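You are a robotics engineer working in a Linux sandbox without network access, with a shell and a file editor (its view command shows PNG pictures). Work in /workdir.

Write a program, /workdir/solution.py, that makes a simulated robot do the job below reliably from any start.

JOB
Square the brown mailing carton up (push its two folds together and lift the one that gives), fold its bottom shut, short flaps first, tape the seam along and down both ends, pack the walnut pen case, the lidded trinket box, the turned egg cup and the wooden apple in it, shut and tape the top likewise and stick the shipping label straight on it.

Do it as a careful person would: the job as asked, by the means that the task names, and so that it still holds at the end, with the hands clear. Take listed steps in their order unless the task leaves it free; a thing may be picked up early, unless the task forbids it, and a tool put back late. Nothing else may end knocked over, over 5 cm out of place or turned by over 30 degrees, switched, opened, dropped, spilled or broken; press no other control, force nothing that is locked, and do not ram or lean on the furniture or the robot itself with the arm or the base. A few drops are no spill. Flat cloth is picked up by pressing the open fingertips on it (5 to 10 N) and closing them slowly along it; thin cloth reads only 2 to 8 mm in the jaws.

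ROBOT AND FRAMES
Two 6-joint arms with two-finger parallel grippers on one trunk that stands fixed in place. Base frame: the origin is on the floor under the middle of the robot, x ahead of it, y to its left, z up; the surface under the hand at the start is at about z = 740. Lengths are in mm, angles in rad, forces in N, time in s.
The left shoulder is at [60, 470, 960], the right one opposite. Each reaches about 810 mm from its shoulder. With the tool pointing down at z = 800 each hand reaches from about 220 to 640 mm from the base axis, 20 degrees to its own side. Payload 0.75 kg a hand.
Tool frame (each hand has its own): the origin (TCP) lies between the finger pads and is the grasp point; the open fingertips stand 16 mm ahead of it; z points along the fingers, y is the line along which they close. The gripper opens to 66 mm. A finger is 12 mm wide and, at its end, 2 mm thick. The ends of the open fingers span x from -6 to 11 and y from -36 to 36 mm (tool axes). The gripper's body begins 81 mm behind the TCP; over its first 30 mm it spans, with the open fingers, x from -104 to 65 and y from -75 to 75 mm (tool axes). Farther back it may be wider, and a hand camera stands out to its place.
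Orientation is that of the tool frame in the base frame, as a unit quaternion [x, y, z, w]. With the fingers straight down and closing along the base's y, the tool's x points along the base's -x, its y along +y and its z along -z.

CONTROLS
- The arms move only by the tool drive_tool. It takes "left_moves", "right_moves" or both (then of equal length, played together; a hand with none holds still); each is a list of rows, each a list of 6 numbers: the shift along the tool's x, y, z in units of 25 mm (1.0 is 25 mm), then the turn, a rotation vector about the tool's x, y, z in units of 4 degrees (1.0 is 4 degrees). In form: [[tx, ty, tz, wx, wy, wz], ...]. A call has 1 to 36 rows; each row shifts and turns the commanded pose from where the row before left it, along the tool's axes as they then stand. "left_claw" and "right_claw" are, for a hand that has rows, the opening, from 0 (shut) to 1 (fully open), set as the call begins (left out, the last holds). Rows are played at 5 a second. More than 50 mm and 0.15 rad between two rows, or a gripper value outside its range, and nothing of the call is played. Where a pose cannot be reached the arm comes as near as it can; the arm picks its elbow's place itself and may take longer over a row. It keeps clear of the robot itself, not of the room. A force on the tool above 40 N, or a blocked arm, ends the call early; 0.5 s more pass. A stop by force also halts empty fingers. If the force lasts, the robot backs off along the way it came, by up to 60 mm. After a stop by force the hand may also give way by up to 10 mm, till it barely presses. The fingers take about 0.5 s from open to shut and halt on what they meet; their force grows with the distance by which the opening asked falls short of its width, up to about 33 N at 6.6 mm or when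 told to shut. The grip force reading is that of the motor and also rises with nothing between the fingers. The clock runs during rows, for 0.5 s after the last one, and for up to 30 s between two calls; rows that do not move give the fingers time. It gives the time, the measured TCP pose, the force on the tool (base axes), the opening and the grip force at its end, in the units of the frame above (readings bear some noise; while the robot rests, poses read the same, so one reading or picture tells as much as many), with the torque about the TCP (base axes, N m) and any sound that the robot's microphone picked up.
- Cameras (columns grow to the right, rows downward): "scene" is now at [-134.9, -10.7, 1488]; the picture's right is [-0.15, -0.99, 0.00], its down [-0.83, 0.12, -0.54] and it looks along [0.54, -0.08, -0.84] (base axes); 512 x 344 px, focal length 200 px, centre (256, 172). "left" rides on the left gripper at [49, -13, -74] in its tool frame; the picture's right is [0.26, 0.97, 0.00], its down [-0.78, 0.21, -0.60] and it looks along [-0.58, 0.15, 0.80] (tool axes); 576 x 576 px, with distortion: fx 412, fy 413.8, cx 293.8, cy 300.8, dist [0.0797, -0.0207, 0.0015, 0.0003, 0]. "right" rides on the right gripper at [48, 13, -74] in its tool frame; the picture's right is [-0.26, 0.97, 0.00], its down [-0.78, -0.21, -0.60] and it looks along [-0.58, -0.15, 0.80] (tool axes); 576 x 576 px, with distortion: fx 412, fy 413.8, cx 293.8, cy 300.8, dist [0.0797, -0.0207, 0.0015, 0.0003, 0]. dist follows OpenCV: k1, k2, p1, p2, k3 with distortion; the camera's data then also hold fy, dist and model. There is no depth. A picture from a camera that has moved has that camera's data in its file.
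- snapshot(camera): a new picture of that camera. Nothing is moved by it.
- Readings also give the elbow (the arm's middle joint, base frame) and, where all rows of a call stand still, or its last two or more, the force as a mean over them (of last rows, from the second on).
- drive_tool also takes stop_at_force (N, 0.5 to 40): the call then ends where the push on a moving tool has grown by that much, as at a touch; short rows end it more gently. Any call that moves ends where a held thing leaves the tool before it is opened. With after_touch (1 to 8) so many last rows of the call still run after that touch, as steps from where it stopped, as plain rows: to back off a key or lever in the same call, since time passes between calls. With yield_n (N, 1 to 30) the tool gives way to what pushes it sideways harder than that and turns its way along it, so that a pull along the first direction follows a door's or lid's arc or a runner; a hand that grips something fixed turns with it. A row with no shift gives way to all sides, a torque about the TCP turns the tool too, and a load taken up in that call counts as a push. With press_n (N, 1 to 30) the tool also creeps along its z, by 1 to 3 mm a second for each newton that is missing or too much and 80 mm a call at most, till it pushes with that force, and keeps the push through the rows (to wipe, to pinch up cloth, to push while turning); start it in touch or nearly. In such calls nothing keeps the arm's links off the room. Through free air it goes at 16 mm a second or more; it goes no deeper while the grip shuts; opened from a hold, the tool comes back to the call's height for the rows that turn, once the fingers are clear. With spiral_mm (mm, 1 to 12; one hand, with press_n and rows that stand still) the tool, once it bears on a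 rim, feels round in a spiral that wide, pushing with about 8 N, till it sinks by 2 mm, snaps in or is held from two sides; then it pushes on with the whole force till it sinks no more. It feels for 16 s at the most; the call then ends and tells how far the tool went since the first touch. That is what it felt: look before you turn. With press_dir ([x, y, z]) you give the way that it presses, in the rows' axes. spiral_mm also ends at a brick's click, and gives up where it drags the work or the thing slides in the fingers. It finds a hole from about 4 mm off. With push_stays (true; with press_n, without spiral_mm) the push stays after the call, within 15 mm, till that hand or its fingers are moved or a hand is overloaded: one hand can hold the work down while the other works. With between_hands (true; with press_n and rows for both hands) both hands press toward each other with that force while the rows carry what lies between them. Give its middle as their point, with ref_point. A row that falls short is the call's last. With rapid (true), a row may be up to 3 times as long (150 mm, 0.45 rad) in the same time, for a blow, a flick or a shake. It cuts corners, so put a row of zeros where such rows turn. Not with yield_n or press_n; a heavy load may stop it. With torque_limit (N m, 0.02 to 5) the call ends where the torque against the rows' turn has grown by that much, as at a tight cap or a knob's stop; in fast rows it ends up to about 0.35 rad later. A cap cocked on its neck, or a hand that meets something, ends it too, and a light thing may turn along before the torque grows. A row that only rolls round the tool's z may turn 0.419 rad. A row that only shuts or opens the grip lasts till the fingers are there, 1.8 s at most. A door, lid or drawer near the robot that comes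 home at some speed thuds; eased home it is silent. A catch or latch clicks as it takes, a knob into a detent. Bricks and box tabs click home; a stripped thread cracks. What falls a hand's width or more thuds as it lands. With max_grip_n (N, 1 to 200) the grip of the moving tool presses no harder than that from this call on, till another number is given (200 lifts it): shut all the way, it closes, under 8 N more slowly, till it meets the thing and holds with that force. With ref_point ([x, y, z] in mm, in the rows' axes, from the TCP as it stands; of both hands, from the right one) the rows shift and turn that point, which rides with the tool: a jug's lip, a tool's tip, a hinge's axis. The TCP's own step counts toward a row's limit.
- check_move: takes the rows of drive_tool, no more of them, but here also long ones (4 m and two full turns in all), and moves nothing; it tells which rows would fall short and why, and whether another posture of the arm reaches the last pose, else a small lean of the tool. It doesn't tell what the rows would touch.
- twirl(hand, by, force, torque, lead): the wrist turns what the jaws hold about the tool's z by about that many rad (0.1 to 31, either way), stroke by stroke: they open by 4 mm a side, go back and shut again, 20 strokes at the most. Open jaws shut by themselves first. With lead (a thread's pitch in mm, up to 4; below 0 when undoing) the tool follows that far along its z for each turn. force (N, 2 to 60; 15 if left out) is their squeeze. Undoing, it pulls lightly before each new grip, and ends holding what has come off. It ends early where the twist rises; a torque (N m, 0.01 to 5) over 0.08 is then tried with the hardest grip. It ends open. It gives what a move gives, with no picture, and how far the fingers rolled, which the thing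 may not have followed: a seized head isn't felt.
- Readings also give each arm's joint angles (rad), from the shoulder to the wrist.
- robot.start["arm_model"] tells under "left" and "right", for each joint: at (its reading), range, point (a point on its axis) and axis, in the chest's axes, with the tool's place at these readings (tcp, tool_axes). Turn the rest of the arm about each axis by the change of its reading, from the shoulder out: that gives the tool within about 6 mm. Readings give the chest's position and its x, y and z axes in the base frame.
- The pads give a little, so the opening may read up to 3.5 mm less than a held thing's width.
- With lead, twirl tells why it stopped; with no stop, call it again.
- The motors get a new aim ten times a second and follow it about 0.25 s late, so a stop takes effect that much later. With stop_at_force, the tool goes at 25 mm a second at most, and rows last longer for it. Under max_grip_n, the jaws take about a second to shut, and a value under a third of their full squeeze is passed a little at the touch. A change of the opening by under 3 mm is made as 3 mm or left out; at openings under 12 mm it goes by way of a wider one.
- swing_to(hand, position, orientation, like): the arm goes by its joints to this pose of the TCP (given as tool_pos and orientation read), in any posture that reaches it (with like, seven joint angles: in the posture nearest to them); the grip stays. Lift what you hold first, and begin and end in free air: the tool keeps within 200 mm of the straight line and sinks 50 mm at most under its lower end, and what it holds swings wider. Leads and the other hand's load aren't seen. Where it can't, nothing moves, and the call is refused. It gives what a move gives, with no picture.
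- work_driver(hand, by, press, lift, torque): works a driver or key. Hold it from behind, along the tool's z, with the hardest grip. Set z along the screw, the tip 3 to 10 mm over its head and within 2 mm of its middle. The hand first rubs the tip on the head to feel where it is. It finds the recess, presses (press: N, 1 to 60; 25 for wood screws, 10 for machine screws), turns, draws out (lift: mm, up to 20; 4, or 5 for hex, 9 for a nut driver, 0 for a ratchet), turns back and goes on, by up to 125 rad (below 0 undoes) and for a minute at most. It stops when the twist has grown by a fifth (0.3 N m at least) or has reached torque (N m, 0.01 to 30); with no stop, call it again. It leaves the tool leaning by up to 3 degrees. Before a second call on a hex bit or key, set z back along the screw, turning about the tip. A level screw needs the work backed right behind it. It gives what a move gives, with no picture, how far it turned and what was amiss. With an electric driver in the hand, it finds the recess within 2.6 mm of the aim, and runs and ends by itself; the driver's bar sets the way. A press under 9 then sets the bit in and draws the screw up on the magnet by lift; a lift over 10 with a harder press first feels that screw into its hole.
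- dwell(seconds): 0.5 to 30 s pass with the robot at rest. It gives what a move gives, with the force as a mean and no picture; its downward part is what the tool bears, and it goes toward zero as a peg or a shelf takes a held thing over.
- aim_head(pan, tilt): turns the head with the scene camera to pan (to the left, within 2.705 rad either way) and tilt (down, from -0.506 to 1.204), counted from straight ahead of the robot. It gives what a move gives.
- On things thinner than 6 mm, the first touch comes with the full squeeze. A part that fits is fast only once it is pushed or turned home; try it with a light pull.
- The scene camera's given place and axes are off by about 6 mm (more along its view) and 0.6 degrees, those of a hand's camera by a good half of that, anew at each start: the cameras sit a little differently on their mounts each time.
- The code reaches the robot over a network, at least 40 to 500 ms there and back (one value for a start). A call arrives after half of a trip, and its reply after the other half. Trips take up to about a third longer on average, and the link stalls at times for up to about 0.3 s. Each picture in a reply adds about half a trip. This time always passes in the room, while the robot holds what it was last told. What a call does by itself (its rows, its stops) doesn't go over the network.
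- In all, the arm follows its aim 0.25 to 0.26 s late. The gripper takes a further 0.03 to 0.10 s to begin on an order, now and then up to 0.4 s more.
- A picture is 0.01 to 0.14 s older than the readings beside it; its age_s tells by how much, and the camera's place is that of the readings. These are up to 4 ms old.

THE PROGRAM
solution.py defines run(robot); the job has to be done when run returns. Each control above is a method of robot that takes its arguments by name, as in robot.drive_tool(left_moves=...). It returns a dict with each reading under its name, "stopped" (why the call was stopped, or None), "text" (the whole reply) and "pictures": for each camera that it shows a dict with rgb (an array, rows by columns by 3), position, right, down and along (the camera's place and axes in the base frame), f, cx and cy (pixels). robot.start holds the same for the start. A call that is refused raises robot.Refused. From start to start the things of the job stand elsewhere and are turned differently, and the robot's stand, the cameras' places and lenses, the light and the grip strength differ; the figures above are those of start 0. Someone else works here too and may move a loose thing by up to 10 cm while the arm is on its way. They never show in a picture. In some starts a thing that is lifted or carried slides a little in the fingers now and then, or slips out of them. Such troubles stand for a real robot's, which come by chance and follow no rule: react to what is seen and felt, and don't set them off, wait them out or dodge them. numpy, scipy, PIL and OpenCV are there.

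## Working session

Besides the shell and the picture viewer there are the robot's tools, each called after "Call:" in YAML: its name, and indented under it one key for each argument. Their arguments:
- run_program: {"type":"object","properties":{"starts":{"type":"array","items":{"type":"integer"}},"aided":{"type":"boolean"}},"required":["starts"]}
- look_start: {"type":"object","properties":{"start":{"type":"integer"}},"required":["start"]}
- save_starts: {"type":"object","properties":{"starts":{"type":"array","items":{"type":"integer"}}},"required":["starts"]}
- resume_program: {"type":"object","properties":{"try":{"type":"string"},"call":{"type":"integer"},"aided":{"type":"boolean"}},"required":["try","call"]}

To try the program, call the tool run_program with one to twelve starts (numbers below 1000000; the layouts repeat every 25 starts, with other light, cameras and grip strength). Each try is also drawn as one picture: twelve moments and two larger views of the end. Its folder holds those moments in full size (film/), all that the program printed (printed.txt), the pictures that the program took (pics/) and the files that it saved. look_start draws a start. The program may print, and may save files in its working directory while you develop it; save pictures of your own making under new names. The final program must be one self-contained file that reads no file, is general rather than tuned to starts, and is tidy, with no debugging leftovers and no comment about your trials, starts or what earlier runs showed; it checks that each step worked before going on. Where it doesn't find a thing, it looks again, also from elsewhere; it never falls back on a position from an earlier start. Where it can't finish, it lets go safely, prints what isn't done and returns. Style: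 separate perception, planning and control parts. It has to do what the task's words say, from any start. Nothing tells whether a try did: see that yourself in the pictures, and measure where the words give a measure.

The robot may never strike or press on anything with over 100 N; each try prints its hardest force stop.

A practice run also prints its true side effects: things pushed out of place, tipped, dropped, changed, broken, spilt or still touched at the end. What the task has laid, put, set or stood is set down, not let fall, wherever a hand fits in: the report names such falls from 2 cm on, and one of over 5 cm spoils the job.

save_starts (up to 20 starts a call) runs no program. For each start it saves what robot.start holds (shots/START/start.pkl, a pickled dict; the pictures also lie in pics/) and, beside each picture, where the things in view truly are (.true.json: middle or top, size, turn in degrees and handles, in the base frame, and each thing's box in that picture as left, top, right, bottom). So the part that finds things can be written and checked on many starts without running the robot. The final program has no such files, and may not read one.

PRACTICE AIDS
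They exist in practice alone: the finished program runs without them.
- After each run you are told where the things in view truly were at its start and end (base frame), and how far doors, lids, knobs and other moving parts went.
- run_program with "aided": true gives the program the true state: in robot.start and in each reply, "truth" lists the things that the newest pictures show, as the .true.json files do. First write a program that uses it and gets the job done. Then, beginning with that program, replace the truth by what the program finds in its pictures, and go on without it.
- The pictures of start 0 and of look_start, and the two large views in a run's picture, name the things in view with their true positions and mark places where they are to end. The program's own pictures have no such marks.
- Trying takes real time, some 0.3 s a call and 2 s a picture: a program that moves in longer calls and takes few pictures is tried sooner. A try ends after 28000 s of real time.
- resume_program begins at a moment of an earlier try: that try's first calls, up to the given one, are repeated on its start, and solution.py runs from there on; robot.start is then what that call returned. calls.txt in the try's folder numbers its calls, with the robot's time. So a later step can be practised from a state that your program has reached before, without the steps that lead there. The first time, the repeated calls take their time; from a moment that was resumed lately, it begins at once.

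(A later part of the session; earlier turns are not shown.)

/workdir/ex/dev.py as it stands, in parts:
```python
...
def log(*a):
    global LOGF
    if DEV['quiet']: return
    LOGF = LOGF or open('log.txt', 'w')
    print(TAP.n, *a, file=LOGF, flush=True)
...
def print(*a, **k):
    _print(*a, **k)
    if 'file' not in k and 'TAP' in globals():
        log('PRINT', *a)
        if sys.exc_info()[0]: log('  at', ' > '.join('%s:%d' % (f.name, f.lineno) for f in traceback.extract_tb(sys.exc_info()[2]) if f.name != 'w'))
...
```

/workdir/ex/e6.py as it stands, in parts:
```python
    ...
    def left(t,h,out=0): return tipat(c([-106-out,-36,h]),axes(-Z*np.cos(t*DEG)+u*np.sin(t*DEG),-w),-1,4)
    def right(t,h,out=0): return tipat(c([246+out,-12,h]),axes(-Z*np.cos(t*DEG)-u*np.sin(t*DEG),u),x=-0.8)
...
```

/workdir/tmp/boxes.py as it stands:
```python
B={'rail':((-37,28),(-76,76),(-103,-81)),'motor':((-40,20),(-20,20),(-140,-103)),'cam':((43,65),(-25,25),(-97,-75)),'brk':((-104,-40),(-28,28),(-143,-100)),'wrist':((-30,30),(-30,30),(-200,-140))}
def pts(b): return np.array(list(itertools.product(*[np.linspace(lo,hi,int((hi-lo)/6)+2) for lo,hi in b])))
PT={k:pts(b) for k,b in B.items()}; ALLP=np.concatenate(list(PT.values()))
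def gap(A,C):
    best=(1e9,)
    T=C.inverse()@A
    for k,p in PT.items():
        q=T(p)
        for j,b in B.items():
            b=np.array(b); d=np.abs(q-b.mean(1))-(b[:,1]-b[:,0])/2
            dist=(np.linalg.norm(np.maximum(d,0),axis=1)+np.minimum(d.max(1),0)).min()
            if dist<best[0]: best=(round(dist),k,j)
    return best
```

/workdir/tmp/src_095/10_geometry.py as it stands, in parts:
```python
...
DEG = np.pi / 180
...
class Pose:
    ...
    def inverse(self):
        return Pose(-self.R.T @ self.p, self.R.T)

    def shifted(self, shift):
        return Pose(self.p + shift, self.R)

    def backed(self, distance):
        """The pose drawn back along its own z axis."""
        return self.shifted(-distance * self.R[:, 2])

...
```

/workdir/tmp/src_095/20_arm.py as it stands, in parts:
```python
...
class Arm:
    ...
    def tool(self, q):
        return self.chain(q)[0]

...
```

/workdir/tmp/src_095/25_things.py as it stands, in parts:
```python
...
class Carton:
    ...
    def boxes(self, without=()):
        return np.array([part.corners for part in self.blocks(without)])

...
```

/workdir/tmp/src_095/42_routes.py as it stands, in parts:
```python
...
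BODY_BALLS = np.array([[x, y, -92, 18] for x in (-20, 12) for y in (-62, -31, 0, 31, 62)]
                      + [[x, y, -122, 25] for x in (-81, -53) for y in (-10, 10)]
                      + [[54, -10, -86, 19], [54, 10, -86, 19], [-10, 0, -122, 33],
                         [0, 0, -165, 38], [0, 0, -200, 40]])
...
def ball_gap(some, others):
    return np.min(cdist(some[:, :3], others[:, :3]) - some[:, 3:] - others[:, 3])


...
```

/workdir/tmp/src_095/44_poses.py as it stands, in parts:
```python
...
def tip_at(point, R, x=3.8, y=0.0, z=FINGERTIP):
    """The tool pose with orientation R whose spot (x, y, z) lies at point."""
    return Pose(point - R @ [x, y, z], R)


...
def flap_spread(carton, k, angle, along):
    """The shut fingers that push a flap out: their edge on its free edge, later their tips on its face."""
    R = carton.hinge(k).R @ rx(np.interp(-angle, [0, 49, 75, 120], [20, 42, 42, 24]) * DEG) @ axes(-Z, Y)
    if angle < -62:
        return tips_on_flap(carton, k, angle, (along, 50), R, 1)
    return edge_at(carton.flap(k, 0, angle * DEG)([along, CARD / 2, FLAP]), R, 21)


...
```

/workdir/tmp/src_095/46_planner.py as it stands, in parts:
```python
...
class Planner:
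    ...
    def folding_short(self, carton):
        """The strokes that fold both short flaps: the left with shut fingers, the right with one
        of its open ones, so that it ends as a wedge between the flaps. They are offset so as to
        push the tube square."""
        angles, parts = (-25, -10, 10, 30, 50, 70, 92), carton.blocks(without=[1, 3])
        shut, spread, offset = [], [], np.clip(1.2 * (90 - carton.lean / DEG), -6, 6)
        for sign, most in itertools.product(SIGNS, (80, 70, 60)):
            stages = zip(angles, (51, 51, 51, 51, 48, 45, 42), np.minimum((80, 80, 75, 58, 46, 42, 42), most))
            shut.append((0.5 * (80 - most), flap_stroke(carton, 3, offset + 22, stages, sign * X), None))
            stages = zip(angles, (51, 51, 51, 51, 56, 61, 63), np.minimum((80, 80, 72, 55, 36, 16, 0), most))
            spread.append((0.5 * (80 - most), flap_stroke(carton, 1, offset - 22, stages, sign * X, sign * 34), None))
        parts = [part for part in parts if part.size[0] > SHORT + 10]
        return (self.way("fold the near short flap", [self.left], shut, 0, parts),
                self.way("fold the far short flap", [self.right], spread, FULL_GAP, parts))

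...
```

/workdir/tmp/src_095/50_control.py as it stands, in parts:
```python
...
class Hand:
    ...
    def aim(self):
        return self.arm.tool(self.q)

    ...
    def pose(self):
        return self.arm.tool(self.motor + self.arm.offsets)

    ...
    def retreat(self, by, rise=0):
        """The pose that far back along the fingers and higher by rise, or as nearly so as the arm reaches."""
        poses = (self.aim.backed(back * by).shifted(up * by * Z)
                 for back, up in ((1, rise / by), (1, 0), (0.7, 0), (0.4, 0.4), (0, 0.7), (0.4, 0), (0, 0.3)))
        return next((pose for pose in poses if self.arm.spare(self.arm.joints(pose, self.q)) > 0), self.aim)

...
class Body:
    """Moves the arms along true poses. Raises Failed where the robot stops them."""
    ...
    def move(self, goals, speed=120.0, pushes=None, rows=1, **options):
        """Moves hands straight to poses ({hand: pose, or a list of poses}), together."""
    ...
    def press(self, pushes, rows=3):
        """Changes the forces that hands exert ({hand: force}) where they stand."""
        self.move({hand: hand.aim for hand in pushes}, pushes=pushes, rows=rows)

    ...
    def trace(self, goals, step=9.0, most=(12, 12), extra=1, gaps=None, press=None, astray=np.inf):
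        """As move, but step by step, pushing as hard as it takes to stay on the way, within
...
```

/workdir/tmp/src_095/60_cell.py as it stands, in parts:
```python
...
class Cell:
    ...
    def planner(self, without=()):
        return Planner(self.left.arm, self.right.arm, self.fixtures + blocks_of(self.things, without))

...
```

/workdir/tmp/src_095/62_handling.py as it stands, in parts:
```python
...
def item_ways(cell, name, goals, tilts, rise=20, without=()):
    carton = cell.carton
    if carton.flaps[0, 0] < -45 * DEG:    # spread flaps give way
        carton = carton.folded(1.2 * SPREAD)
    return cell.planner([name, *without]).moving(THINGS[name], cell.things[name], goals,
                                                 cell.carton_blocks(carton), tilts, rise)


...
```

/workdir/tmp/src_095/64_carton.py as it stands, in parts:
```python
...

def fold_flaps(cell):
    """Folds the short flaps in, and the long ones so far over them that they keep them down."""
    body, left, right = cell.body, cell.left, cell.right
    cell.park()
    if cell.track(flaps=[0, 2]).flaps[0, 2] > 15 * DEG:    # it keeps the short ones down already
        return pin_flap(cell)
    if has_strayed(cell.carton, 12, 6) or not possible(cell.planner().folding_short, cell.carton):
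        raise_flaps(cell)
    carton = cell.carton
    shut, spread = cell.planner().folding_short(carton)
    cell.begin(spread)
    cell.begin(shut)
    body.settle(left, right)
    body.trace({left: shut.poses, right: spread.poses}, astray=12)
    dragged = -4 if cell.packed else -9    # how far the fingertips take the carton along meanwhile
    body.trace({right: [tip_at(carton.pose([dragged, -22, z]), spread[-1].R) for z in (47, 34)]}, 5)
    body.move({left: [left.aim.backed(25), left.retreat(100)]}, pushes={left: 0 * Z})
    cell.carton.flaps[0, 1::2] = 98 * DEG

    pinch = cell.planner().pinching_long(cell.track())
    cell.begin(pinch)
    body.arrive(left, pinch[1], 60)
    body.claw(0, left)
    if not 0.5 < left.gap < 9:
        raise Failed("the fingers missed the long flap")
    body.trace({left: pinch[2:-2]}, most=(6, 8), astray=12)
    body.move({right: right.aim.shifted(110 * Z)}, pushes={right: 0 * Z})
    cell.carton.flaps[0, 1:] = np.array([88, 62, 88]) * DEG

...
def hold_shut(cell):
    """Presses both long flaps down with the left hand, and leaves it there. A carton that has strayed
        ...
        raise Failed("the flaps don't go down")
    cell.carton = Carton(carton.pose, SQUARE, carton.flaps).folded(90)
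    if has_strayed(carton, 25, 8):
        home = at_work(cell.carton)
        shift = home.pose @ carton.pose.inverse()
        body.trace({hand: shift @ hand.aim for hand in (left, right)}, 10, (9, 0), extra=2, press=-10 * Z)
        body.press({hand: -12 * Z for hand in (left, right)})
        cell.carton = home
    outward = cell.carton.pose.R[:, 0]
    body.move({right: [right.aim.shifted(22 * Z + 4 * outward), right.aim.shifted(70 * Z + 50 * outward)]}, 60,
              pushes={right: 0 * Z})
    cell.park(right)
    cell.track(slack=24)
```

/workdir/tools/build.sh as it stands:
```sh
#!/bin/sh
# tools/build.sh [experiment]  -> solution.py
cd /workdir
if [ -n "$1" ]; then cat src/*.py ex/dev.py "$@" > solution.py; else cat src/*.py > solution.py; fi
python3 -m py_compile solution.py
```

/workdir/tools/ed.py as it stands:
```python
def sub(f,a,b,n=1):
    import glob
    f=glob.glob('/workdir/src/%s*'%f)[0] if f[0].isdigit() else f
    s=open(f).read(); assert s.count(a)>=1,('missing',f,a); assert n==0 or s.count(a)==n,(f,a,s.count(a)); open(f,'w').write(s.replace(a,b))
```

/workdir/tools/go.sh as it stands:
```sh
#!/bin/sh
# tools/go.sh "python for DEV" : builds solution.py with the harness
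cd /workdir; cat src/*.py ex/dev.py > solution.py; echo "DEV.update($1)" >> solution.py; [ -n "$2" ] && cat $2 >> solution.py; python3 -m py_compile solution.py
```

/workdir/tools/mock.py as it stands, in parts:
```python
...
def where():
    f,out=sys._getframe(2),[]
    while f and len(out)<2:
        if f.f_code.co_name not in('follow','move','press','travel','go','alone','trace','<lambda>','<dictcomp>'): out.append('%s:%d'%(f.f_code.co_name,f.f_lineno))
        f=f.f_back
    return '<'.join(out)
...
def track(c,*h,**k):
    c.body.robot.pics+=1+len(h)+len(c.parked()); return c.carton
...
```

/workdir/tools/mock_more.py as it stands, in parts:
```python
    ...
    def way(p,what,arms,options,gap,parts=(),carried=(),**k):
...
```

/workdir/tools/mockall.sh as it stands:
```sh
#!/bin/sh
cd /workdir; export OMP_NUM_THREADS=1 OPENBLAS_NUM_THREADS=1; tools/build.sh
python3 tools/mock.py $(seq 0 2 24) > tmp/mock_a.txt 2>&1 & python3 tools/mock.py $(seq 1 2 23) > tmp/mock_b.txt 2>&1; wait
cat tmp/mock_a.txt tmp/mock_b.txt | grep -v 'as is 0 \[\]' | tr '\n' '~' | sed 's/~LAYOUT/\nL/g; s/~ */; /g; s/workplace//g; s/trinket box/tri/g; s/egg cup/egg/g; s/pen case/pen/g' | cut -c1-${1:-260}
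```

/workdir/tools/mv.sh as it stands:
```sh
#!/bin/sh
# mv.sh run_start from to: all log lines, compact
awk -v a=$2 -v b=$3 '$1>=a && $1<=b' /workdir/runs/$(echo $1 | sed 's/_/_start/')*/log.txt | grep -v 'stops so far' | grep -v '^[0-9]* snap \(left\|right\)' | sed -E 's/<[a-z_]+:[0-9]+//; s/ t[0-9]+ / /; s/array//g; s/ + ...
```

```bash
cd /workdir
cat tools/ed.py; cat > tmp/e1.py <<'E'
import sys; sys.path.append('tools')
from ed import sub
sub('46','np.minimum((80, 80, 75, 58, 46, 42, 42), most)','np.minimum((80, 80, 75, 58, 47, 46, 54), most)')
sub('46','(51, 51, 51, 51, 56, 61, 63)','(51, 51, 51, 51, 53, 57, 63)')
sub('46','''of its open ones, so that it ends as a wedge between the flaps. They are offset so as to
        push the tube square."""''','''of its open ones, so that it ends as a wedge between the flaps, with the left leaning out of its
        way. They are offset so as to push the tube square."""''')
sub('44','np.interp(-angle, [0, 49, 75, 120], [20, 42, 42, 24])','np.interp(-angle, [-20, 0, 49, 75, 120], [28, 20, 42, 42, 24])')
sub('64','''def fold_flaps(cell):''','''def wedge_flaps(cell):
    """Sinks the right hand's open fingers between the folded short flaps. They drag the carton along, so they
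    follow it till they stand in its middle."""
    body, hand = cell.body, cell.right
    for z in (47, 34, 34, 34):
        body.trace({hand: tip_at(cell.carton.pose([-2, -22, z]), hand.aim.R)}, 5)
        body.press({hand: hand.push * Z}, 2)
        if abs(cell.track(hand).pose.inverse()(hand.pose.p)[0] + 0.5) < 3 and z < 40:
            break


def fold_flaps(cell):''')
sub('64','''    carton = cell.carton
    shut, spread = cell.planner().folding_short(carton)
''','''    shut, spread = cell.planner().folding_short(cell.carton)
''')
sub('64','''    dragged = -4 if cell.packed else -9    # how far the fingertips take the carton along meanwhile
    body.trace({right: [tip_at(carton.pose([dragged, -22, z]), spread[-1].R) for z in (47, 34)]}, 5)
    body.move({left: [left.aim.backed(25), left.retreat(100)]}, pushes={left: 0 * Z})
    cell.carton.flaps[0, 1::2] = 98 * DEG
''','''    cell.carton.flaps[0, 1::2] = 98 * DEG
    wedge_flaps(cell)
    body.move({left: [left.aim.backed(25), left.retreat(100)]}, pushes={left: 0 * Z})
''')
sub('64','''    outward = cell.carton.pose.R[:, 0]
    body.move({right: [right.aim.shifted(22 * Z + 4 * outward), right.aim.shifted(70 * Z + 50 * outward)]}, 60,
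              pushes={right: 0 * Z})
''','''    body.press({right: 0 * Z})
    body.move({right: [right.aim.shifted(cell.carton.pose.R @ [out, 0, up])    # out from under the left gripper, then up
                       for out, up in ((2, 4), (14, 7), (42, 9), (60, 70))]}, 40)
''')
E
python3 tmp/e1.py
cat >> tools/mock_more.py <<'E'
exec(open('/workdir/tmp/boxes.py').read().replace('def gap','def box_gap').replace('B=','BX=').replace('B.items','BX.items'))
_f2=Body.follow; NEAR={}
def follow2(b,paths,claws=None,*a,**k):
    n=max(map(len,paths.values())); w=where(); least=(99,)
    for i in range(n):
        Q={h:paths[h][min(i,len(paths[h])-1)] if h in paths else h.q for h in b.hands.values()}
        P=[h.arm.tool(q) for h,q in Q.items()]
        if ball_gap(*[np.c_[p(BODY_BALLS[:,:3]),BODY_BALLS[:,3]] for p in P])<20: least=min(least,box_gap(*P))
    if least[0]<int(os.environ.get('NEAR',9)): print('   NEAR',least,w)
    return _f2(b,paths,claws,*a,**k)
follow2.__code__=follow2.__code__.replace(co_name='follow')
Body.follow=follow2
E
tools/build.sh; NEAR=22 python3 tools/mock.py 7 8
```

```text
def sub(f,a,b,n=1):
    import glob
    f=glob.glob('/workdir/src/%s*'%f)[0] if f[0].isdigit() else f
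    s=open(f).read(); assert s.count(a)>=1,('missing',f,a); assert n==0 or s.count(a)==n,(f,a,s.count(a)); open(f,'w').write(s.replace(a,b))
LAYOUT 7
   workplace [(385, -261, -84), (390, -200, -84)] ['trinket box', 'apple', 'pen case', 'egg cup'] 7s
   workplace as is 0 [] 0s
   items []
   NEAR (20, 'rail', 'rail') wedge_flaps:2819<fold_flaps:2839
   NEAR (20, 'rail', 'rail') wedge_flaps:2819<fold_flaps:2839
   NEAR (20, 'rail', 'rail') wedge_flaps:2820<fold_flaps:2839
   NEAR (21, 'rail', 'rail') wedge_flaps:2819<fold_flaps:2839
   NEAR (20, 'brk', 'rail') hold_shut:2911<tape:3264
   NEAR (17, 'brk', 'rail') hold_shut:2911<tape:3264
   NEAR (17, 'brk', 'rail') hold_shut:2911<tape:3264
   NEAR (17, 'brk', 'rail') hold_shut:2912<tape:3264
   NEAR (17, 'brk', 'rail') hold_shut:2922<tape:3264
   NEAR (13, 'brk', 'rail') hold_shut:2923<tape:3264
   NEAR (20, 'rail', 'rail') wedge_flaps:2819<fold_flaps:2839
   NEAR (20, 'rail', 'rail') wedge_flaps:2819<fold_flaps:2839
   NEAR (20, 'rail', 'rail') wedge_flaps:2820<fold_flaps:2839
   NEAR (21, 'rail', 'rail') wedge_flaps:2819<fold_flaps:2839
   NEAR (19, 'brk', 'rail') fold_flaps:2857<stepper:56
   NEAR (19, 'brk', 'rail') fold_flaps:2857<stepper:56
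   NEAR (19, 'brk', 'rail') fold_flaps:2858<stepper:56
   NEAR (20, 'brk', 'rail') hold_shut:2911<tape:3264
   NEAR (17, 'brk', 'rail') hold_shut:2911<tape:3264
   NEAR (17, 'brk', 'rail') hold_shut:2911<tape:3264
   NEAR (17, 'brk', 'rail') hold_shut:2912<tape:3264
   NEAR (17, 'brk', 'rail') hold_shut:2922<tape:3264
   NEAR (13, 'brk', 'rail') hold_shut:2923<tape:3264
  OK calls 663 pics 145 t 1229 cpu 19
LAYOUT 8
   workplace [(389, -164, -83), (390, -110, -83)] ['trinket box', 'apple', 'pen case', 'egg cup'] 2s
   workplace as is 0 [] 0s
   items []
   NEAR (20, 'rail', 'rail') wedge_flaps:2819<fold_flaps:2839
   NEAR (20, 'rail', 'rail') wedge_flaps:2819<fold_flaps:2839
   NEAR (20, 'rail', 'rail') wedge_flaps:2820<fold_flaps:2839
   NEAR (21, 'rail', 'rail') wedge_flaps:2819<fold_flaps:2839
   NEAR (20, 'brk', 'rail') hold_shut:2911<tape:3264
   NEAR (17, 'brk', 'rail') hold_shut:2911<tape:3264
   NEAR (17, 'brk', 'rail') hold_shut:2911<tape:3264
   NEAR (17, 'brk', 'rail') hold_shut:2912<tape:3264
   NEAR (17, 'brk', 'rail') hold_shut:2922<tape:3264
   NEAR (13, 'brk', 'rail') hold_shut:2923<tape:3264
   NEAR (20, 'rail', 'rail') wedge_flaps:2819<fold_flaps:2839
   NEAR (20, 'rail', 'rail') wedge_flaps:2819<fold_flaps:2839
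   NEAR (20, 'rail', 'rail') wedge_flaps:2820<fold_flaps:2839
   NEAR (21, 'rail', 'rail') wedge_flaps:2819<fold_flaps:2839
   NEAR (19, 'brk', 'rail') fold_flaps:2857<stepper:56
   NEAR (19, 'brk', 'rail') fold_flaps:2857<stepper:56
   NEAR (19, 'brk', 'rail') fold_flaps:2858<stepper:56
   NEAR (20, 'brk', 'rail') hold_shut:2911<tape:3264
   NEAR (17, 'brk', 'rail') hold_shut:2911<tape:3264
   NEAR (17, 'brk', 'rail') hold_shut:2911<tape:3264
   NEAR (17, 'brk', 'rail') hold_shut:2912<tape:3264
   NEAR (17, 'brk', 'rail') hold_shut:2922<tape:3264
   NEAR (13, 'brk', 'rail') hold_shut:2923<tape:3264
  OK calls 657 pics 145 t 1193 cpu 14
```

```bash
cd /workdir && cat > tools/big.py <<'E'
import re,glob,sys,numpy as np
out={}
for d in sorted(sum([glob.glob('/workdir/runs/%s_*'%r) for r in sys.argv[1:]],[])):
    for l in open(d+'/log.txt'):
        m=re.match(r'(\d+) t\d+ (\S+)',l)
        if not m: continue
        for h,lag,F,P in re.findall(r'\| (\w) \[.*?\] lag \[(.*?)\] F \[(.*?)\] push \[(.*?)\]',l):
            f=lambda s:np.array([float(x) for x in s.split()])
            e=np.linalg.norm(f(F)+f(P)); g=np.linalg.norm(f(lag))
            if (e>15 and np.linalg.norm(f(F))>15) or (g>22 and not f(P).any()): out.setdefault((h,m[2]),[]).append('%s@%s:%d/%d'%(d.split('start')[1],m[1],np.linalg.norm(f(F)),g))
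for k,v in out.items(): print(*k,len(v),*v[:9])
E
python3 tools/big.py 096
```

```text
r put_down:2425<move_item:2417 4 165@68:15/5 165@103:23/3 177@203:15/3 183@128:26/5
r overfold:2716<square_up:3245 31 165@249:15/9 165@250:18/12 165@251:23/16 173@204:15/8 173@205:19/12 173@206:24/16 174@213:18/16 174@214:22/20 175@267:20/9
r hold_shut:2914<tape:3255 6 165@397:29/43 175@417:29/43 176@415:22/38 179@379:28/44 181@411:27/43 183@382:30/45
r release:2508<attempt:3286 1 182@290:30/33
l trace:2091<fold_flaps:2839 4 183@765:24/15 183@859:20/12 183@950:20/10 183@951:23/15
```

```bash
cd /workdir && tools/mv.sh 096_183 118 132 | cut -c1-170; tools/mv.sh 096_165 93 106 | cut -c1-170; sed -n 1,115p src/62_handling.py
```

```text
118 settle:2110| r [290 97 816] lag [-1 -0 -2] F [4 8 -1] gap 65
119 SIGHT trinket box right True [293 99] 0 err [-4 -1] 0 age 0 0s
120 arrive:2116| r [294 100 765] lag [1 1 4] F [-3 -7 2] gap 65
121 settle:2110| r [295 101 767] lag [-0 0 1] F [-3 -7 1] gap 65
122 settle:2110| r [295 101 768] lag [-0 0 1] F [-3 -7 1] gap 65
123 settle:2110| r [295 101 770] lag [-0 0 -0] F [-1 0 -2] gap 65
124 claw:2122| r [296 103 773] lag [-1 -1 -4] F [3 8 0] gap 49
125 move_item:2416| r [296 101 812] lag [-1 0 2] F [1 0 -2] gap 49
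126 begin:2200| r [320 -469 826] lag [-0 0 -1] F [3 0 -1] gap 49
127 put_down:2423| r [319 -471 805] lag [-0 -0 -0] F [0 1 1] gap 49
128 put_down:2425| r [318 -472 775] lag [0 0 -5] F [-5 2 26] gap 49
129 claw:2122| r [317 -472 769] lag [1 -0 0] F [0 2 1] gap 60
130 put_down:2427| r [325 -461 832] lag [-0 -0 0] F [0 0 -3] gap 60
130 MOVING [('right', 43, ([300, 13]), 0), ('right', 12, ([340, -605]), 0)] 0s
132 begin:2200| r [296 13 883] lag [1 0 3] F [0 -2 1] gap 63
93 settle:2110| r [298 83 813] lag [-0 0 0] F [2 8 -2] gap 65
94 SIGHT trinket box right True [302 84] 0 err [2 0] 0 age 0 0s
95 arrive:2116| r [304 85 768] lag [0 -0 1] F [-2 -7 2] gap 65
96 settle:2110| r [305 85 769] lag [-0 0 0] F [4 9 -2] gap 65
97 claw:2122| r [305 85 769] lag [-0 0 -0] F [0 3 0] gap 50
98 move_item:2416| r [305 86 813] lag [-0 -1 0] F [0 1 -2] gap 50
99 begin:2200| r [320 -552 820] lag [0 -7 3] F [1 0 0] gap 49
100 settle:2110| r [320 -558 821] lag [0 -1 2] F [0 0 -3] gap 49
101 settle:2110| r [320 -559 823] lag [-0 0 0] F [-1 -1 -3] gap 49
102 put_down:2423| r [317 -560 804] lag [0 -0 -0] F [0 1 2] gap 49
103 put_down:2425| r [317 -561 773] lag [0 -0 -3] F [-4 3 23] gap 49
104 claw:2122| r [317 -560 769] lag [0 -0 0] F [0 1 2] gap 59
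105 put_down:2427| r [327 -554 832] lag [-0 -1 1] F [0 1 -3] gap 59
105 MOVING None 0s
105 MOVING None 0s
105 MOVING [('left', 60, ([390, 206]), 0), ('left', 12, ([500, 130]), 0)] 0s
# ======================================================================================
# The job: handling the loose things
# ======================================================================================


def grip_on(cell, hand, name, grip):
    """Shuts a hand, which has the pose grip on a thing, and checks by the fingers' gap that it has it."""
    cell.body.claw(0, hand)
    if not -7 < hand.gap - THINGS[name].width < 6:
        raise Failed(f"the fingers missed the {name}")
    hand.held = (name, grip.inverse())
    del cell.things[name]


def let_go(cell, hand, gap, pose):
    """Opens a hand, which leaves the thing that it held at pose."""
    name = hand.held[0]
    if hand.gap < THINGS[name].width - 12:
        raise Failed(f"the {name} has slipped out")
    cell.body.claw(gap, hand)
    hand.held = None
    cell.things[name] = pose


def item_ways(cell, name, goals, tilts, rise=20, without=()):
    carton = cell.carton
    if carton.flaps[0, 0] < -45 * DEG:    # spread flaps give way
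        carton = carton.folded(1.2 * SPREAD)
    return cell.planner([name, *without]).moving(THINGS[name], cell.things[name], goals,
                                                 cell.carton_blocks(carton), tilts, rise)


def move_item(cell, name, goals, tilts, rise=20):
    """Sets an item at the best of goals(), which gives (cost, pose) pairs, and returns its pose
    there. None if no hand can do that."""
    body, ready = cell.body, cell.approach(name, lambda: item_ways(cell, name, goals(), tilts, rise))
    if not ready:
        return None
    hand, (take, put) = ready
    cell.close_in(hand, name, take[1], 45)
    grip_on(cell, hand, name, take.detail.inverse() @ take[1])
    body.move({hand: take[2]}, 80)
    put_down(cell, put)
    return put.detail


def put_down(cell, way):
    body, hand = cell.body, cell.begin(way)
    body.move({hand: way[1]}, 80)
    body.settle(hand)
    body.move({hand: way[2].shifted(0.5 * Z)}, 30)
    let_go(cell, hand, way.gap, way.detail)
    body.move({hand: way[3]}, 80)


def rake(cell, name):
    """Swings an item that is too far to be gripped nearer. False if that can't be done."""
    body, others = cell.body, {each: pose for each, pose in cell.things.items() if each in ITEMS and each != name}
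    ready = cell.approach(name, lambda: cell.planner(ITEMS).raking(THINGS[name], cell.things[name], cell.carton_blocks(),
                                                                   blocks_of(others)))
    if not ready:
        return False
    hand, (way,) = ready
    body.move({hand: way[1]}, 50)
    body.settle(hand)
    body.trace({hand: way[2:-1]}, 14, (6, 8))
    cell.things[name] = way.detail[-1]
    body.move({hand: way[-1]}, 60, pushes={hand: 0 * Z})
    return True


def take_gun(cell):
    """Lifts the tape gun with the right hand."""
    body, hand = cell.body, cell.right
    _, (way,) = cell.approach("tape gun", lambda: [cell.planner(["tape gun"]).taking_gun(cell.things["tape gun"])])
    cell.close_in(hand, "tape gun", way[1], 45)
    grip_on(cell, hand, "tape gun", GUN_GRIP)
    hand.load = GUN_WEIGHT
    body.move({hand: way[2:]}, 60)


def lay_gun(cell, pose):
    body, hand = cell.body, cell.right
    for look in (True, True, False):
        way = cell.planner().taking_gun(pose, hand.held[1].inverse())
        cell.go(hand, hand.arm.joints(way[-1], way.start))
        body.settle(hand)
        if not (look and cell.has_slid(hand, 8)):
            break
    body.move({hand: way[-2:2:-1]}, 60)
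    hand.load = 0.4 * GUN_WEIGHT
    body.move({hand: way[1].toward(way[2], 0.4)}, 40)
    hand.load = 0
    body.press({hand: 0 * Z}, 2)
    let_go(cell, hand, way.gap, pose)
    body.move({hand: way[0]})


def topple_gun(cell):
    """Lays the gun on its side if it has come to stand on edge."""
    body, view = cell.body, cell.eyes.view()
    standing = not cell.sight("tape gun", view, anywhere=True) and find_on_edge(view, cell.solids(["tape gun"]))
    if standing:
        cell.things["tape gun"] = standing
        way = cell.planner(["tape gun"]).toppling(standing)
        hand = cell.begin(way)
        body.arrive(hand, way[1], 45)
        body.claw(0, hand)
        body.move({hand: way[2:-1]}, 30)
        body.claw(44, hand)
        cell.things["tape gun"] = on_table(*standing(-45 * Z)[:2], standing.yaw)
        body.move({hand: way[-1]}, 40)
        cell.park()
```

```bash
cd /workdir && cat > tmp/e2.py <<'E'
import sys; sys.path.append('tools')
from ed import sub
sub('62','''    body.move({hand: way[2].shifted(0.5 * Z)}, 30)
''','''    body.move({hand: way[2].shifted(3 * Z)}, 30)
    if hand.force[2] < 8:    # it doesn't stand yet
        body.move({hand: way[2].shifted(0.5 * Z)}, 30)
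''')
E
python3 tmp/e2.py; tools/mockall.sh 200 | grep -v "OK calls" ; grep -c "OK calls" tmp/mock_?.txt; grep "HIT\|NEAR\|FAIL" tmp/mock_?.txt | cut -d: -f2- | sort | uniq -c | sort -rn | head -20; tools/go.sh "tries=12"
```

```text
tmp/mock_a.txt:13
tmp/mock_b.txt:12
      1    HIT right apple 0 arrive:2116<close_in:2348
```

Call:
run_program:
  starts: [184,185,186,187,188,189,190,191,192,193,194,183]
  aided: true

```text
start 184: the program ran to its end; ended at 2068 s after 1080 calls; force stops 0; side effects: none; picture: runs/097_start184/film.png
truly, at the start (base frame, mm): brown mailing carton middle [353.0, -177.0, 742.0], turned -95.0 degrees; walnut pen case middle [643.0, -124.0, 753.0], turned -120.0 degrees; brown mailing carton inside top [308.0, -173.0, 813.0], turned -95.0 degrees; lidded trinket box middle [434.0, 142.0, 761.0], turned -147.0 degrees; turned egg cup middle [303.0, 91.0, 761.0], turned 168.0 degrees; wooden apple middle [388.0, 54.0, 760.0], turned 106.0 degrees; shipping label middle [638.0, 89.0, 815.0], turned -68.0 degrees; brown mailing carton left wall middle [356.0, -142.0, 748.0], turned to 2.0 degrees (shut 90.0, open 0.0); brown mailing carton left top flap middle [438.0, -150.0, 748.0], turned to 0.0 degrees (shut 90.0, open 0.0); brown mailing carton front top flap middle [439.0, -185.0, 742.0], turned to 0.0 degrees (shut 90.0, open 0.0); brown mailing carton left bottom flap middle [274.0, -135.0, 748.0], turned to 0.0 degrees (shut 90.0, open 0.0); brown mailing carton front bottom flap middle [267.0, -169.0, 742.0], turned to 0.0 degrees (shut 90.0, open 0.0); brown mailing carton back wall middle [340.0, -317.0, 751.0], turned to 178.0 degrees (shut 90.0, open 0.0); brown mailing carton back top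 flap middle [426.0, -325.0, 751.0], turned to 0.0 degrees (shut 90.0, open 0.0); brown mailing carton back bottom flap middle [254.0, -309.0, 751.0], turned to 0.0 degrees (shut 90.0, open 0.0); label feeder middle [669.0, 102.0, 777.0], turned -68.0 degrees
truly, at the end (base frame, mm): brown mailing carton middle [439.0, -32.0, 792.0], turned -49.0 degrees; shipping label middle [407.0, -61.0, 845.0], turned -139.0 degrees
truly, parts that move: brown mailing carton left wall turns from 90 (shut) to 0 (open) degrees: 2 at the start, 2 to 135 on the way, 90.1 at the end; brown mailing carton left top flap turns from 90 (shut) to 0 (open) degrees: 0 at the start, 0 to 99 on the way, 89.9 at the end; brown mailing carton front top flap turns from 90 (shut) to 0 (open) degrees: 0 at the start, -116.5 to 90.3 on the way, 90.2 at the end; brown mailing carton left bottom flap turns from 90 (shut) to 0 (open) degrees: 0 at the start, 0 to 93.4 on the way, 89.7 at the end; brown mailing carton front bottom flap turns from 90 (shut) to 0 (open) degrees: 0 at the start, -0.5 to 90.3 on the way, 90 at the end; brown mailing carton back wall turns from 90 (shut) to 0 (open) degrees: 178 at the start, 45 to 178 on the way, 89.9 at the end; brown mailing carton back top flap turns from 90 (shut) to 0 (open) degrees: 0 at the start, -123.5 to 90.3 on the way, 90.2 at the end; brown mailing carton back bottom flap turns from 90 (shut) to 0 (open) degrees: 0 at the start, 0 to 90.3 on the way, 90 at the end
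Trouble with the step 'pack the pen case': the pen case has been moved.
failed at call 612
ended at call 1080

start 185: the program ran to its end; ended at 1677 s after 918 calls; force stops 0; side effects: none; picture: runs/097_start185/film.png
truly, at the start (base frame, mm): walnut pen case middle [657.0, -160.0, 753.0], turned -100.0 degrees; brown mailing carton inside top [329.0, -156.0, 813.0], turned -80.0 degrees; lidded trinket box middle [325.0, 135.0, 761.0], turned -115.0 degrees; turned egg cup middle [635.0, 125.0, 761.0], turned -127.0 degrees; wooden apple middle [493.0, 60.0, 760.0], turned 128.0 degrees; shipping label middle [589.0, 12.0, 815.0], turned -98.0 degrees; brown mailing carton back wall middle [397.0, -287.0, 751.0], turned to 178.0 degrees (shut 90.0, open 0.0); brown mailing carton back bottom flap middle [312.0, -301.0, 751.0], turned to 0.0 degrees (shut 90.0, open 0.0); brown mailing carton left wall middle [368.0, -114.0, 748.0], turned to 2.0 degrees (shut 90.0, open 0.0); brown mailing carton front bottom flap middle [288.0, -163.0, 742.0], turned to 0.0 degrees (shut 90.0, open 0.0); brown mailing carton left bottom flap middle [286.0, -128.0, 748.0], turned to 0.0 degrees (shut 90.0, open 0.0); brown mailing carton back top flap middle [482.0, -272.0, 751.0], turned to 0.0 degrees (shut 90.0, open 0.0); brown mailing carton front top flap middle [459.0, -134.0, 742.0], turned to 0.0 degrees (shut 90.0, open 0.0); brown mailing carton left top flap middle [449.0, -100.0, 748.0], turned to 0.0 degrees (shut 90.0, open 0.0); red tape gun middle [454.0, -483.0, 769.0], turned 19.0 degrees; vane hub middle [650.0, 565.0, 753.0], turned -90.0 degrees
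truly, at the end (base frame, mm): brown mailing carton middle [315.0, -148.0, 861.0], turned -44.0 degrees; walnut pen case middle [432.0, -620.0, 753.0], turned -22.0 degrees; brown mailing carton inside top [365.0, -97.0, 906.0], turned -44.0 degrees; lidded trinket box middle [342.0, -453.0, 761.0], turned 35.0 degrees; turned egg cup middle [285.0, -391.0, 761.0], turned 2.0 degrees; wooden apple middle [605.0, -388.0, 760.0], turned 8.0 degrees; shipping label middle [589.0, 12.0, 815.0], turned -98.0 degrees; brown mailing carton front bottom flap middle [315.0, -149.0, 947.0], turned to -0.6 degrees (shut 90.0, open 0.0); brown mailing carton right bottom flap middle [418.0, -148.0, 922.0], turned to 67.5 degrees (shut 90.0, open 0.0); red tape gun middle [454.0, -483.0, 769.0], turned 19.0 degrees
truly, parts that move: brown mailing carton back wall turns from 90 (shut) to 0 (open) degrees: 178 at the start, 45 to 178 on the way, 89.7 at the end; brown mailing carton back bottom flap turns from 90 (shut) to 0 (open) degrees: 0 at the start, -10.9 to 23.5 on the way, 8.4 at the end; brown mailing carton left wall turns from 90 (shut) to 0 (open) degrees: 2 at the start, 2 to 135 on the way, 90.3 at the end; brown mailing carton front bottom flap turns from 90 (shut) to 0 (open) degrees: 0 at the start, -9.8 to 1.1 on the way, -0.6 at the end; brown mailing carton left bottom flap turns from 90 (shut) to 0 (open) degrees: 0 at the start, -0.4 to 103.4 on the way, 72.7 at the end; brown mailing carton back top flap turns from 90 (shut) to 0 (open) degrees: 0 at the start, -3.2 to 1.4 on the way, -1 at the end; brown mailing carton front top flap turns from 90 (shut) to 0 (open) degrees: 0 at the start, -0.3 to 19.3 on the way, 7.7 at the end; brown mailing carton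 left top flap turns from 90 (shut) to 0 (open) degrees: 0 at the start, -1 to 0 on the way, -1 at the end
Trouble with the step 'fold the bottom shut': a hand is held up.
failed at call 373
Trouble with the step 'fold the bottom shut': the carton isn't as it should be.
failed at call 458
Trouble with the step 'fold the bottom shut': the carton isn't as it should be.
failed at call 527
Trouble with the step 'fold the bottom shut': the carton isn't as it should be.
failed at call 608
Trouble with the step 'fold the bottom shut': the carton isn't as it should be.
failed at call 661
Trouble with the step 'fold the bottom shut': the carton isn't as it should be.
failed at call 710
Trouble with the step 'fold the bottom shut': a hand is held up.
failed at call 792
Trouble with the step 'fold the bottom shut': a hand is held up.
failed at call 904
Not done from fold the bottom shut call 918

start 186: the program ran to its end; ended at 1766 s after 1129 calls; force stops 0; side effects: none; picture: runs/097_start186/film.png
truly, at the start (base frame, mm): brown mailing carton middle [410.0, -291.0, 742.0], turned -71.0 degrees; walnut pen case middle [630.0, -247.0, 753.0], turned -169.0 degrees; brown mailing carton inside top [368.0, -306.0, 813.0], turned -71.0 degrees; lidded trinket box middle [427.0, -101.0, 761.0], turned -133.0 degrees; turned egg cup middle [299.0, -24.0, 761.0], turned 43.0 degrees; wooden apple middle [432.0, 25.0, 760.0], turned -91.0 degrees; shipping label middle [574.0, -8.0, 815.0], turned -86.0 degrees; brown mailing carton front bottom flap middle [329.0, -320.0, 742.0], turned to 0.0 degrees (shut 90.0, open 0.0); brown mailing carton left bottom flap middle [321.0, -286.0, 748.0], turned to 0.0 degrees (shut 90.0, open 0.0);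 brown mailing carton back bottom flap middle [376.0, -452.0, 751.0], turned to 0.0 degrees (shut 90.0, open 0.0); brown mailing carton left wall middle [399.0, -258.0, 748.0], turned to 2.0 degrees (shut 90.0, open 0.0); brown mailing carton back wall middle [457.0, -423.0, 751.0], turned to 178.0 degrees (shut 90.0, open 0.0); brown mailing carton left top flap middle [476.0, -231.0, 748.0], turned to 0.0 degrees (shut 90.0, open 0.0); brown mailing carton front top flap middle [492.0, -263.0, 742.0], turned to 0.0 degrees (shut 90.0, open 0.0); brown mailing carton back top flap middle [538.0, -394.0, 751.0], turned to 0.0 degrees (shut 90.0, open 0.0); vane hub middle [650.0, 465.0, 753.0], turned -90.0 degrees
truly, at the end (base frame, mm): brown mailing carton middle [439.0, -33.0, 792.0], turned -47.0 degrees; shipping label middle [413.0, -58.0, 845.0], turned -137.0 degrees
truly, parts that move: brown mailing carton front bottom flap turns from 90 (shut) to 0 (open) degrees: 0 at the start, -0.3 to 90.3 on the way, 90 at the end; brown mailing carton left bottom flap turns from 90 (shut) to 0 (open) degrees: 0 at the start, -0.4 to 94.3 on the way, 89.7 at the end; brown mailing carton back bottom flap turns from 90 (shut) to 0 (open) degrees: 0 at the start, 0 to 90.3 on the way, 90 at the end; brown mailing carton left wall turns from 90 (shut) to 0 (open) degrees: 2 at the start, 2 to 135 on the way, 89.9 at the end; brown mailing carton back wall turns from 90 (shut) to 0 (open) degrees: 178 at the start, 45 to 178 on the way, 90.1 at the end; brown mailing carton left top flap turns from 90 (shut) to 0 (open) degrees: 0 at the start, 0 to 98.6 on the way, 89.9 at the end; brown mailing carton front top flap turns from 90 (shut) to 0 (open) degrees: 0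 at the start, -107.5 to 90.3 on the way, 90.2 at the end; brown mailing carton back top flap turns from 90 (shut) to 0 (open) degrees: 0 at the start, -120.5 to 90.3 on the way, 90.2 at the end
Trouble with the step 'tape the bottom': the roller doesn't run along the seam.
failed at call 443
ended at call 1129

start 187: the program ran to its end; ended at 2772 s after 1821 calls; force stops 0; side effects: none; picture: runs/097_start187/film.png
truly, at the start (base frame, mm): brown mailing carton middle [403.0, -99.0, 742.0], turned -71.0 degrees; walnut pen case middle [649.0, -178.0, 753.0], turned -72.0 degrees; brown mailing carton inside top [361.0, -113.0, 813.0], turned -71.0 degrees; lidded trinket box middle [563.0, 93.0, 761.0], turned -29.0 degrees; turned egg cup middle [373.0, 65.0, 761.0], turned -84.0 degrees; wooden apple middle [326.0, 157.0, 760.0], turned 24.0 degrees; shipping label middle [669.0, 131.0, 815.0], turned -74.0 degrees; brown mailing carton back bottom flap middle [366.0, -259.0, 751.0], turned to 0.0 degrees (shut 90.0, open 0.0); brown mailing carton back wall middle [448.0, -232.0, 751.0], turned to 178.0 degrees (shut 90.0, open 0.0); brown mailing carton left wall middle [392.0, -66.0, 748.0], turned to 2.0 degrees (shut 90.0, open 0.0); brown mailing carton front bottom flap middle [321.0, -126.0, 742.0], turned to 0.0 degrees (shut 90.0, open 0.0); brown mailing carton left bottom flap middle [314.0, -92.0, 748.0], turned to 0.0 degrees (shut 90.0, open 0.0); brown mailing carton left top flap middle [470.0, -39.0, 748.0], turned to 0.0 degrees (shut 90.0, open 0.0); brown mailing carton back top flap middle [530.0, -204.0, 751.0], turned to 0.0 degrees (shut 90.0, open 0.0); brown mailing carton front top flap middle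 [485.0, -71.0, 742.0], turned to 0.0 degrees (shut 90.0, open 0.0); label feeder middle [700.0, 140.0, 777.0], turned -74.0 degrees
truly, at the end (base frame, mm): brown mailing carton middle [439.0, -26.0, 792.0], turned -44.0 degrees; shipping label middle [415.0, -52.0, 845.0], turned -134.0 degrees
truly, parts that move: brown mailing carton back bottom flap turns from 90 (shut) to 0 (open) degrees: 0 at the start, -0.7 to 90.3 on the way, 90 at the end; brown mailing carton back wall turns from 90 (shut) to 0 (open) degrees: 178 at the start, 45 to 178 on the way, 90.4 at the end; brown mailing carton left wall turns from 90 (shut) to 0 (open) degrees: 2 at the start, 2 to 135 on the way, 89.6 at the end; brown mailing carton front bottom flap turns from 90 (shut) to 0 (open) degrees: 0 at the start, -1.2 to 90.3 on the way, 90 at the end; brown mailing carton left bottom flap turns from 90 (shut) to 0 (open) degrees: 0 at the start, 0 to 95.1 on the way, 89.7 at the end; brown mailing carton left top flap turns from 90 (shut) to 0 (open) degrees: 0 at the start, 0 to 97.1 on the way, 89.8 at the end; brown mailing carton back top flap turns from 90 (shut) to 0 (open) degrees: 0 at the start, -115.7 to 90.3 on the way, 90.1 at the end; brown mailing carton front top flap turns from 90 (shut) to 0 (open) degrees: 0 at the start, -120.3 to 90.3 on the way, 90.2 at the end
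Trouble with the step 'tape the bottom': the tape isn't on all of the seam.
failed at call 553
Trouble with the step 'tape the bottom': the roller doesn't run along the seam.
failed at call 708
Trouble with the step 'pack the trinket box': a move was stopped (stopped in row 3 (right hand): the held thing left the tool; the commanded pose is now the measured one).
failed at call 989
Trouble with the step 'fold the top shut': a hand is held up.
failed at call 1174
Trouble with the step 'fold the top shut': a hand is held up.
failed at call 1290
Trouble with the step 'tape the top': the tape isn't on all of the seam.
failed at call 1554
ended at call 1821

start 188: the program ran to its end; ended at 1929 s after 1225 calls; force stops 0; side effects: none; picture: runs/097_start188/film.png
truly, at the start (base frame, mm): brown mailing carton middle [434.0, -127.0, 742.0], turned -94.0 degrees; walnut pen case middle [669.0, -128.0, 753.0], turned -63.0 degrees; brown mailing carton inside top [390.0, -124.0, 813.0], turned -94.0 degrees; lidded trinket box middle [380.0, 60.0, 761.0], turned 75.0 degrees; turned egg cup middle [386.0, 141.0, 761.0], turned 141.0 degrees; wooden apple middle [456.0, 30.0, 760.0], turned -93.0 degrees; shipping label middle [593.0, 45.0, 815.0], turned -66.0 degrees; brown mailing carton back wall middle [424.0, -267.0, 751.0], turned to 178.0 degrees (shut 90.0, open 0.0); brown mailing carton back bottom flap middle [338.0, -261.0, 751.0], turned to 0.0 degrees (shut 90.0, open 0.0); brown mailing carton back top flap middle [511.0, -273.0, 751.0], turned to 0.0 degrees (shut 90.0, open 0.0); brown mailing carton left bottom flap middle [354.0, -87.0, 748.0], turned to 0.0 degrees (shut 90.0, open 0.0); brown mailing carton front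 bottom flap middle [348.0, -121.0, 742.0], turned to 0.0 degrees (shut 90.0, open 0.0); brown mailing carton left wall middle [437.0, -92.0, 748.0], turned to 2.0 degrees (shut 90.0, open 0.0); red tape gun middle [470.0, -467.0, 769.0], turned 10.0 degrees; brown mailing carton front top flap middle [520.0, -134.0, 742.0], turned to 0.0 degrees (shut 90.0, open 0.0); brown mailing carton left top flap middle [519.0, -98.0, 748.0], turned to 0.0 degrees (shut 90.0, open 0.0)
truly, at the end (base frame, mm): brown mailing carton middle [443.0, -38.0, 792.0], turned -49.0 degrees; shipping label middle [415.0, -62.0, 845.0], turned -138.0 degrees
truly, parts that move: brown mailing carton back wall turns from 90 (shut) to 0 (open) degrees: 178 at the start, 45 to 178 on the way, 90.2 at the end; brown mailing carton back bottom flap turns from 90 (shut) to 0 (open) degrees: 0 at the start, -0.4 to 90.3 on the way, 90 at the end; brown mailing carton back top flap turns from 90 (shut) to 0 (open) degrees: 0 at the start, -124.4 to 90.4 on the way, 90.2 at the end; brown mailing carton left bottom flap turns from 90 (shut) to 0 (open) degrees: 0 at the start, -0.2 to 95.5 on the way, 89.7 at the end; brown mailing carton front bottom flap turns from 90 (shut) to 0 (open) degrees: 0 at the start, -0.8 to 90.3 on the way, 90 at the end; brown mailing carton left wall turns from 90 (shut) to 0 (open) degrees: 2 at the start, 2 to 135 on the way, 89.8 at the end; brown mailing carton front top flap turns from 90 (shut) to 0 (open) degrees: 0 at the start, -114.9 to 90.3 on the way, 90.2 at the end; brown mailing carton left top flap turns from 90 (shut) to 0 (open) degrees: 0 at the start, 0 to 104.7 on the way, 89.9 at the end
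Trouble with the step 'fold the top shut': a hand is held up.
failed at call 883
ended at call 1225

start 189: the program ran to its end; ended at 1100 s after 721 calls; force stops 0; side effects: none; picture: runs/097_start189/film.png
truly, at the start (base frame, mm): brown mailing carton middle [407.0, -147.0, 742.0], turned -93.0 degrees; walnut pen case middle [646.0, -175.0, 753.0], turned -80.0 degrees; brown mailing carton inside top [362.0, -144.0, 813.0], turned -93.0 degrees; lidded trinket box middle [582.0, -11.0, 761.0], turned -37.0 degrees; turned egg cup middle [354.0, 25.0, 761.0], turned -161.0 degrees; wooden apple middle [545.0, 83.0, 760.0], turned -143.0 degrees; shipping label middle [666.0, 105.0, 815.0], turned -94.0 degrees; brown mailing carton left bottom flap middle [327.0, -107.0, 748.0], turned to 0.0 degrees (shut 90.0, open 0.0); brown mailing carton left wall middle [409.0, -112.0, 748.0], turned to 2.0 degrees (shut 90.0, open 0.0); brown mailing carton back wall middle [398.0, -286.0, 751.0], turned to 178.0 degrees (shut 90.0, open 0.0); brown mailing carton back bottom flap middle [312.0, -281.0, 751.0], turned to 0.0 degrees (shut 90.0, open 0.0); brown mailing carton front bottom flap middle [321.0, -142.0, 742.0], turned to 0.0 degrees (shut 90.0, open 0.0); brown mailing carton back top flap middle [485.0, -292.0, 751.0], turned to 0.0 degrees (shut 90.0, open 0.0); brown mailing carton left top flap middle [491.0, -117.0, 748.0], turned to 0.0 degrees (shut 90.0, open 0.0); brown mailing carton front top flap middle [493.0, -152.0, 742.0], turned to 0.0 degrees (shut 90.0, open 0.0); label feeder middle [699.0, 103.0, 777.0], turned -94.0 degrees
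truly, at the end (base frame, mm): brown mailing carton middle [303.0, -112.0, 861.0], turned -49.0 degrees; walnut pen case middle [501.0, -619.0, 753.0], turned 162.0 degrees; brown mailing carton inside top [358.0, -65.0, 906.0], turned -49.0 degrees; lidded trinket box middle [382.0, -577.0, 761.0], turned -97.0 degrees; turned egg cup middle [599.0, -381.0, 761.0], turned 62.0 degrees; wooden apple middle [360.0, -486.0, 760.0], turned 142.0 degrees; shipping label middle [666.0, 105.0, 815.0], turned -94.0 degrees; brown mailing carton left bottom flap middle [308.0, -9.0, 928.0], turned to 56.9 degrees (shut 90.0, open 0.0); brown mailing carton back bottom flap middle [414.0, -21.0, 948.0], turned to -0.4 degrees (shut 90.0, open 0.0); brown mailing carton front bottom flap middle [303.0, -112.0, 948.0], turned to -0.4 degrees (shut 90.0, open 0.0); brown mailing carton right bottom flap middle [409.0, -124.0, 927.0], turned to 58.4 degrees (shut 90.0, open 0.0)
truly, parts that move: brown mailing carton left bottom flap turns from 90 (shut) to 0 (open) degrees: 0 at the start, 0 to 96.6 on the way, 56.9 at the end; brown mailing carton left wall turns from 90 (shut) to 0 (open) degrees: 2 at the start, 2 to 135 on the way, 88.4 at the end; brown mailing carton back wall turns from 90 (shut) to 0 (open) degrees: 178 at the start, 45 to 178 on the way, 91.6 at the end; brown mailing carton back bottom flap turns from 90 (shut) to 0 (open) degrees: 0 at the start, -0.4 to 0.8 on the way, -0.4 at the end; brown mailing carton front bottom flap turns from 90 (shut) to 0 (open) degrees: 0 at the start, -0.8 to 1.3 on the way, -0.4 at the end; brown mailing carton back top flap turns from 90 (shut) to 0 (open) degrees: 0 at the start, 0 to 1 on the way, 0.6 at the end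; brown mailing carton left top flap turns from 90 (shut) to 0 (open) degrees: 0 at the start, 0 to 0 on the way, -0 at the end; brown mailing carton front top flap turns from 90 (shut) to 0 (open) degrees: 0 at the start, -1.1 to 1.9 on the way, 0.3 at the end
Trouble with the step 'make room': the egg cup has been moved.
failed at call 76
Trouble with the step 'fold the bottom shut': the carton isn't as it should be.
failed at call 347
Trouble with the step 'fold the bottom shut': the carton isn't as it should be.
failed at call 397
Trouble with the step 'fold the bottom shut': the carton isn't as it should be.
failed at call 447
Trouble with the step 'fold the bottom shut': the carton isn't as it should be.
failed at call 498
Trouble with the step 'fold the bottom shut': the carton isn't as it should be.
failed at call 547
Trouble with the step 'fold the bottom shut': the carton isn't as it should be.
failed at call 599
Trouble with the step 'fold the bottom shut': the carton isn't as it should be.
failed at call 651
Trouble with the step 'fold the bottom shut': the carton isn't as it should be.
failed at call 707
Not done from fold the bottom shut call 721

start 190: the program ran to its end; ended at 1961 s after 1103 calls; force stops 0; side effects: none; picture: runs/097_start190/film.png
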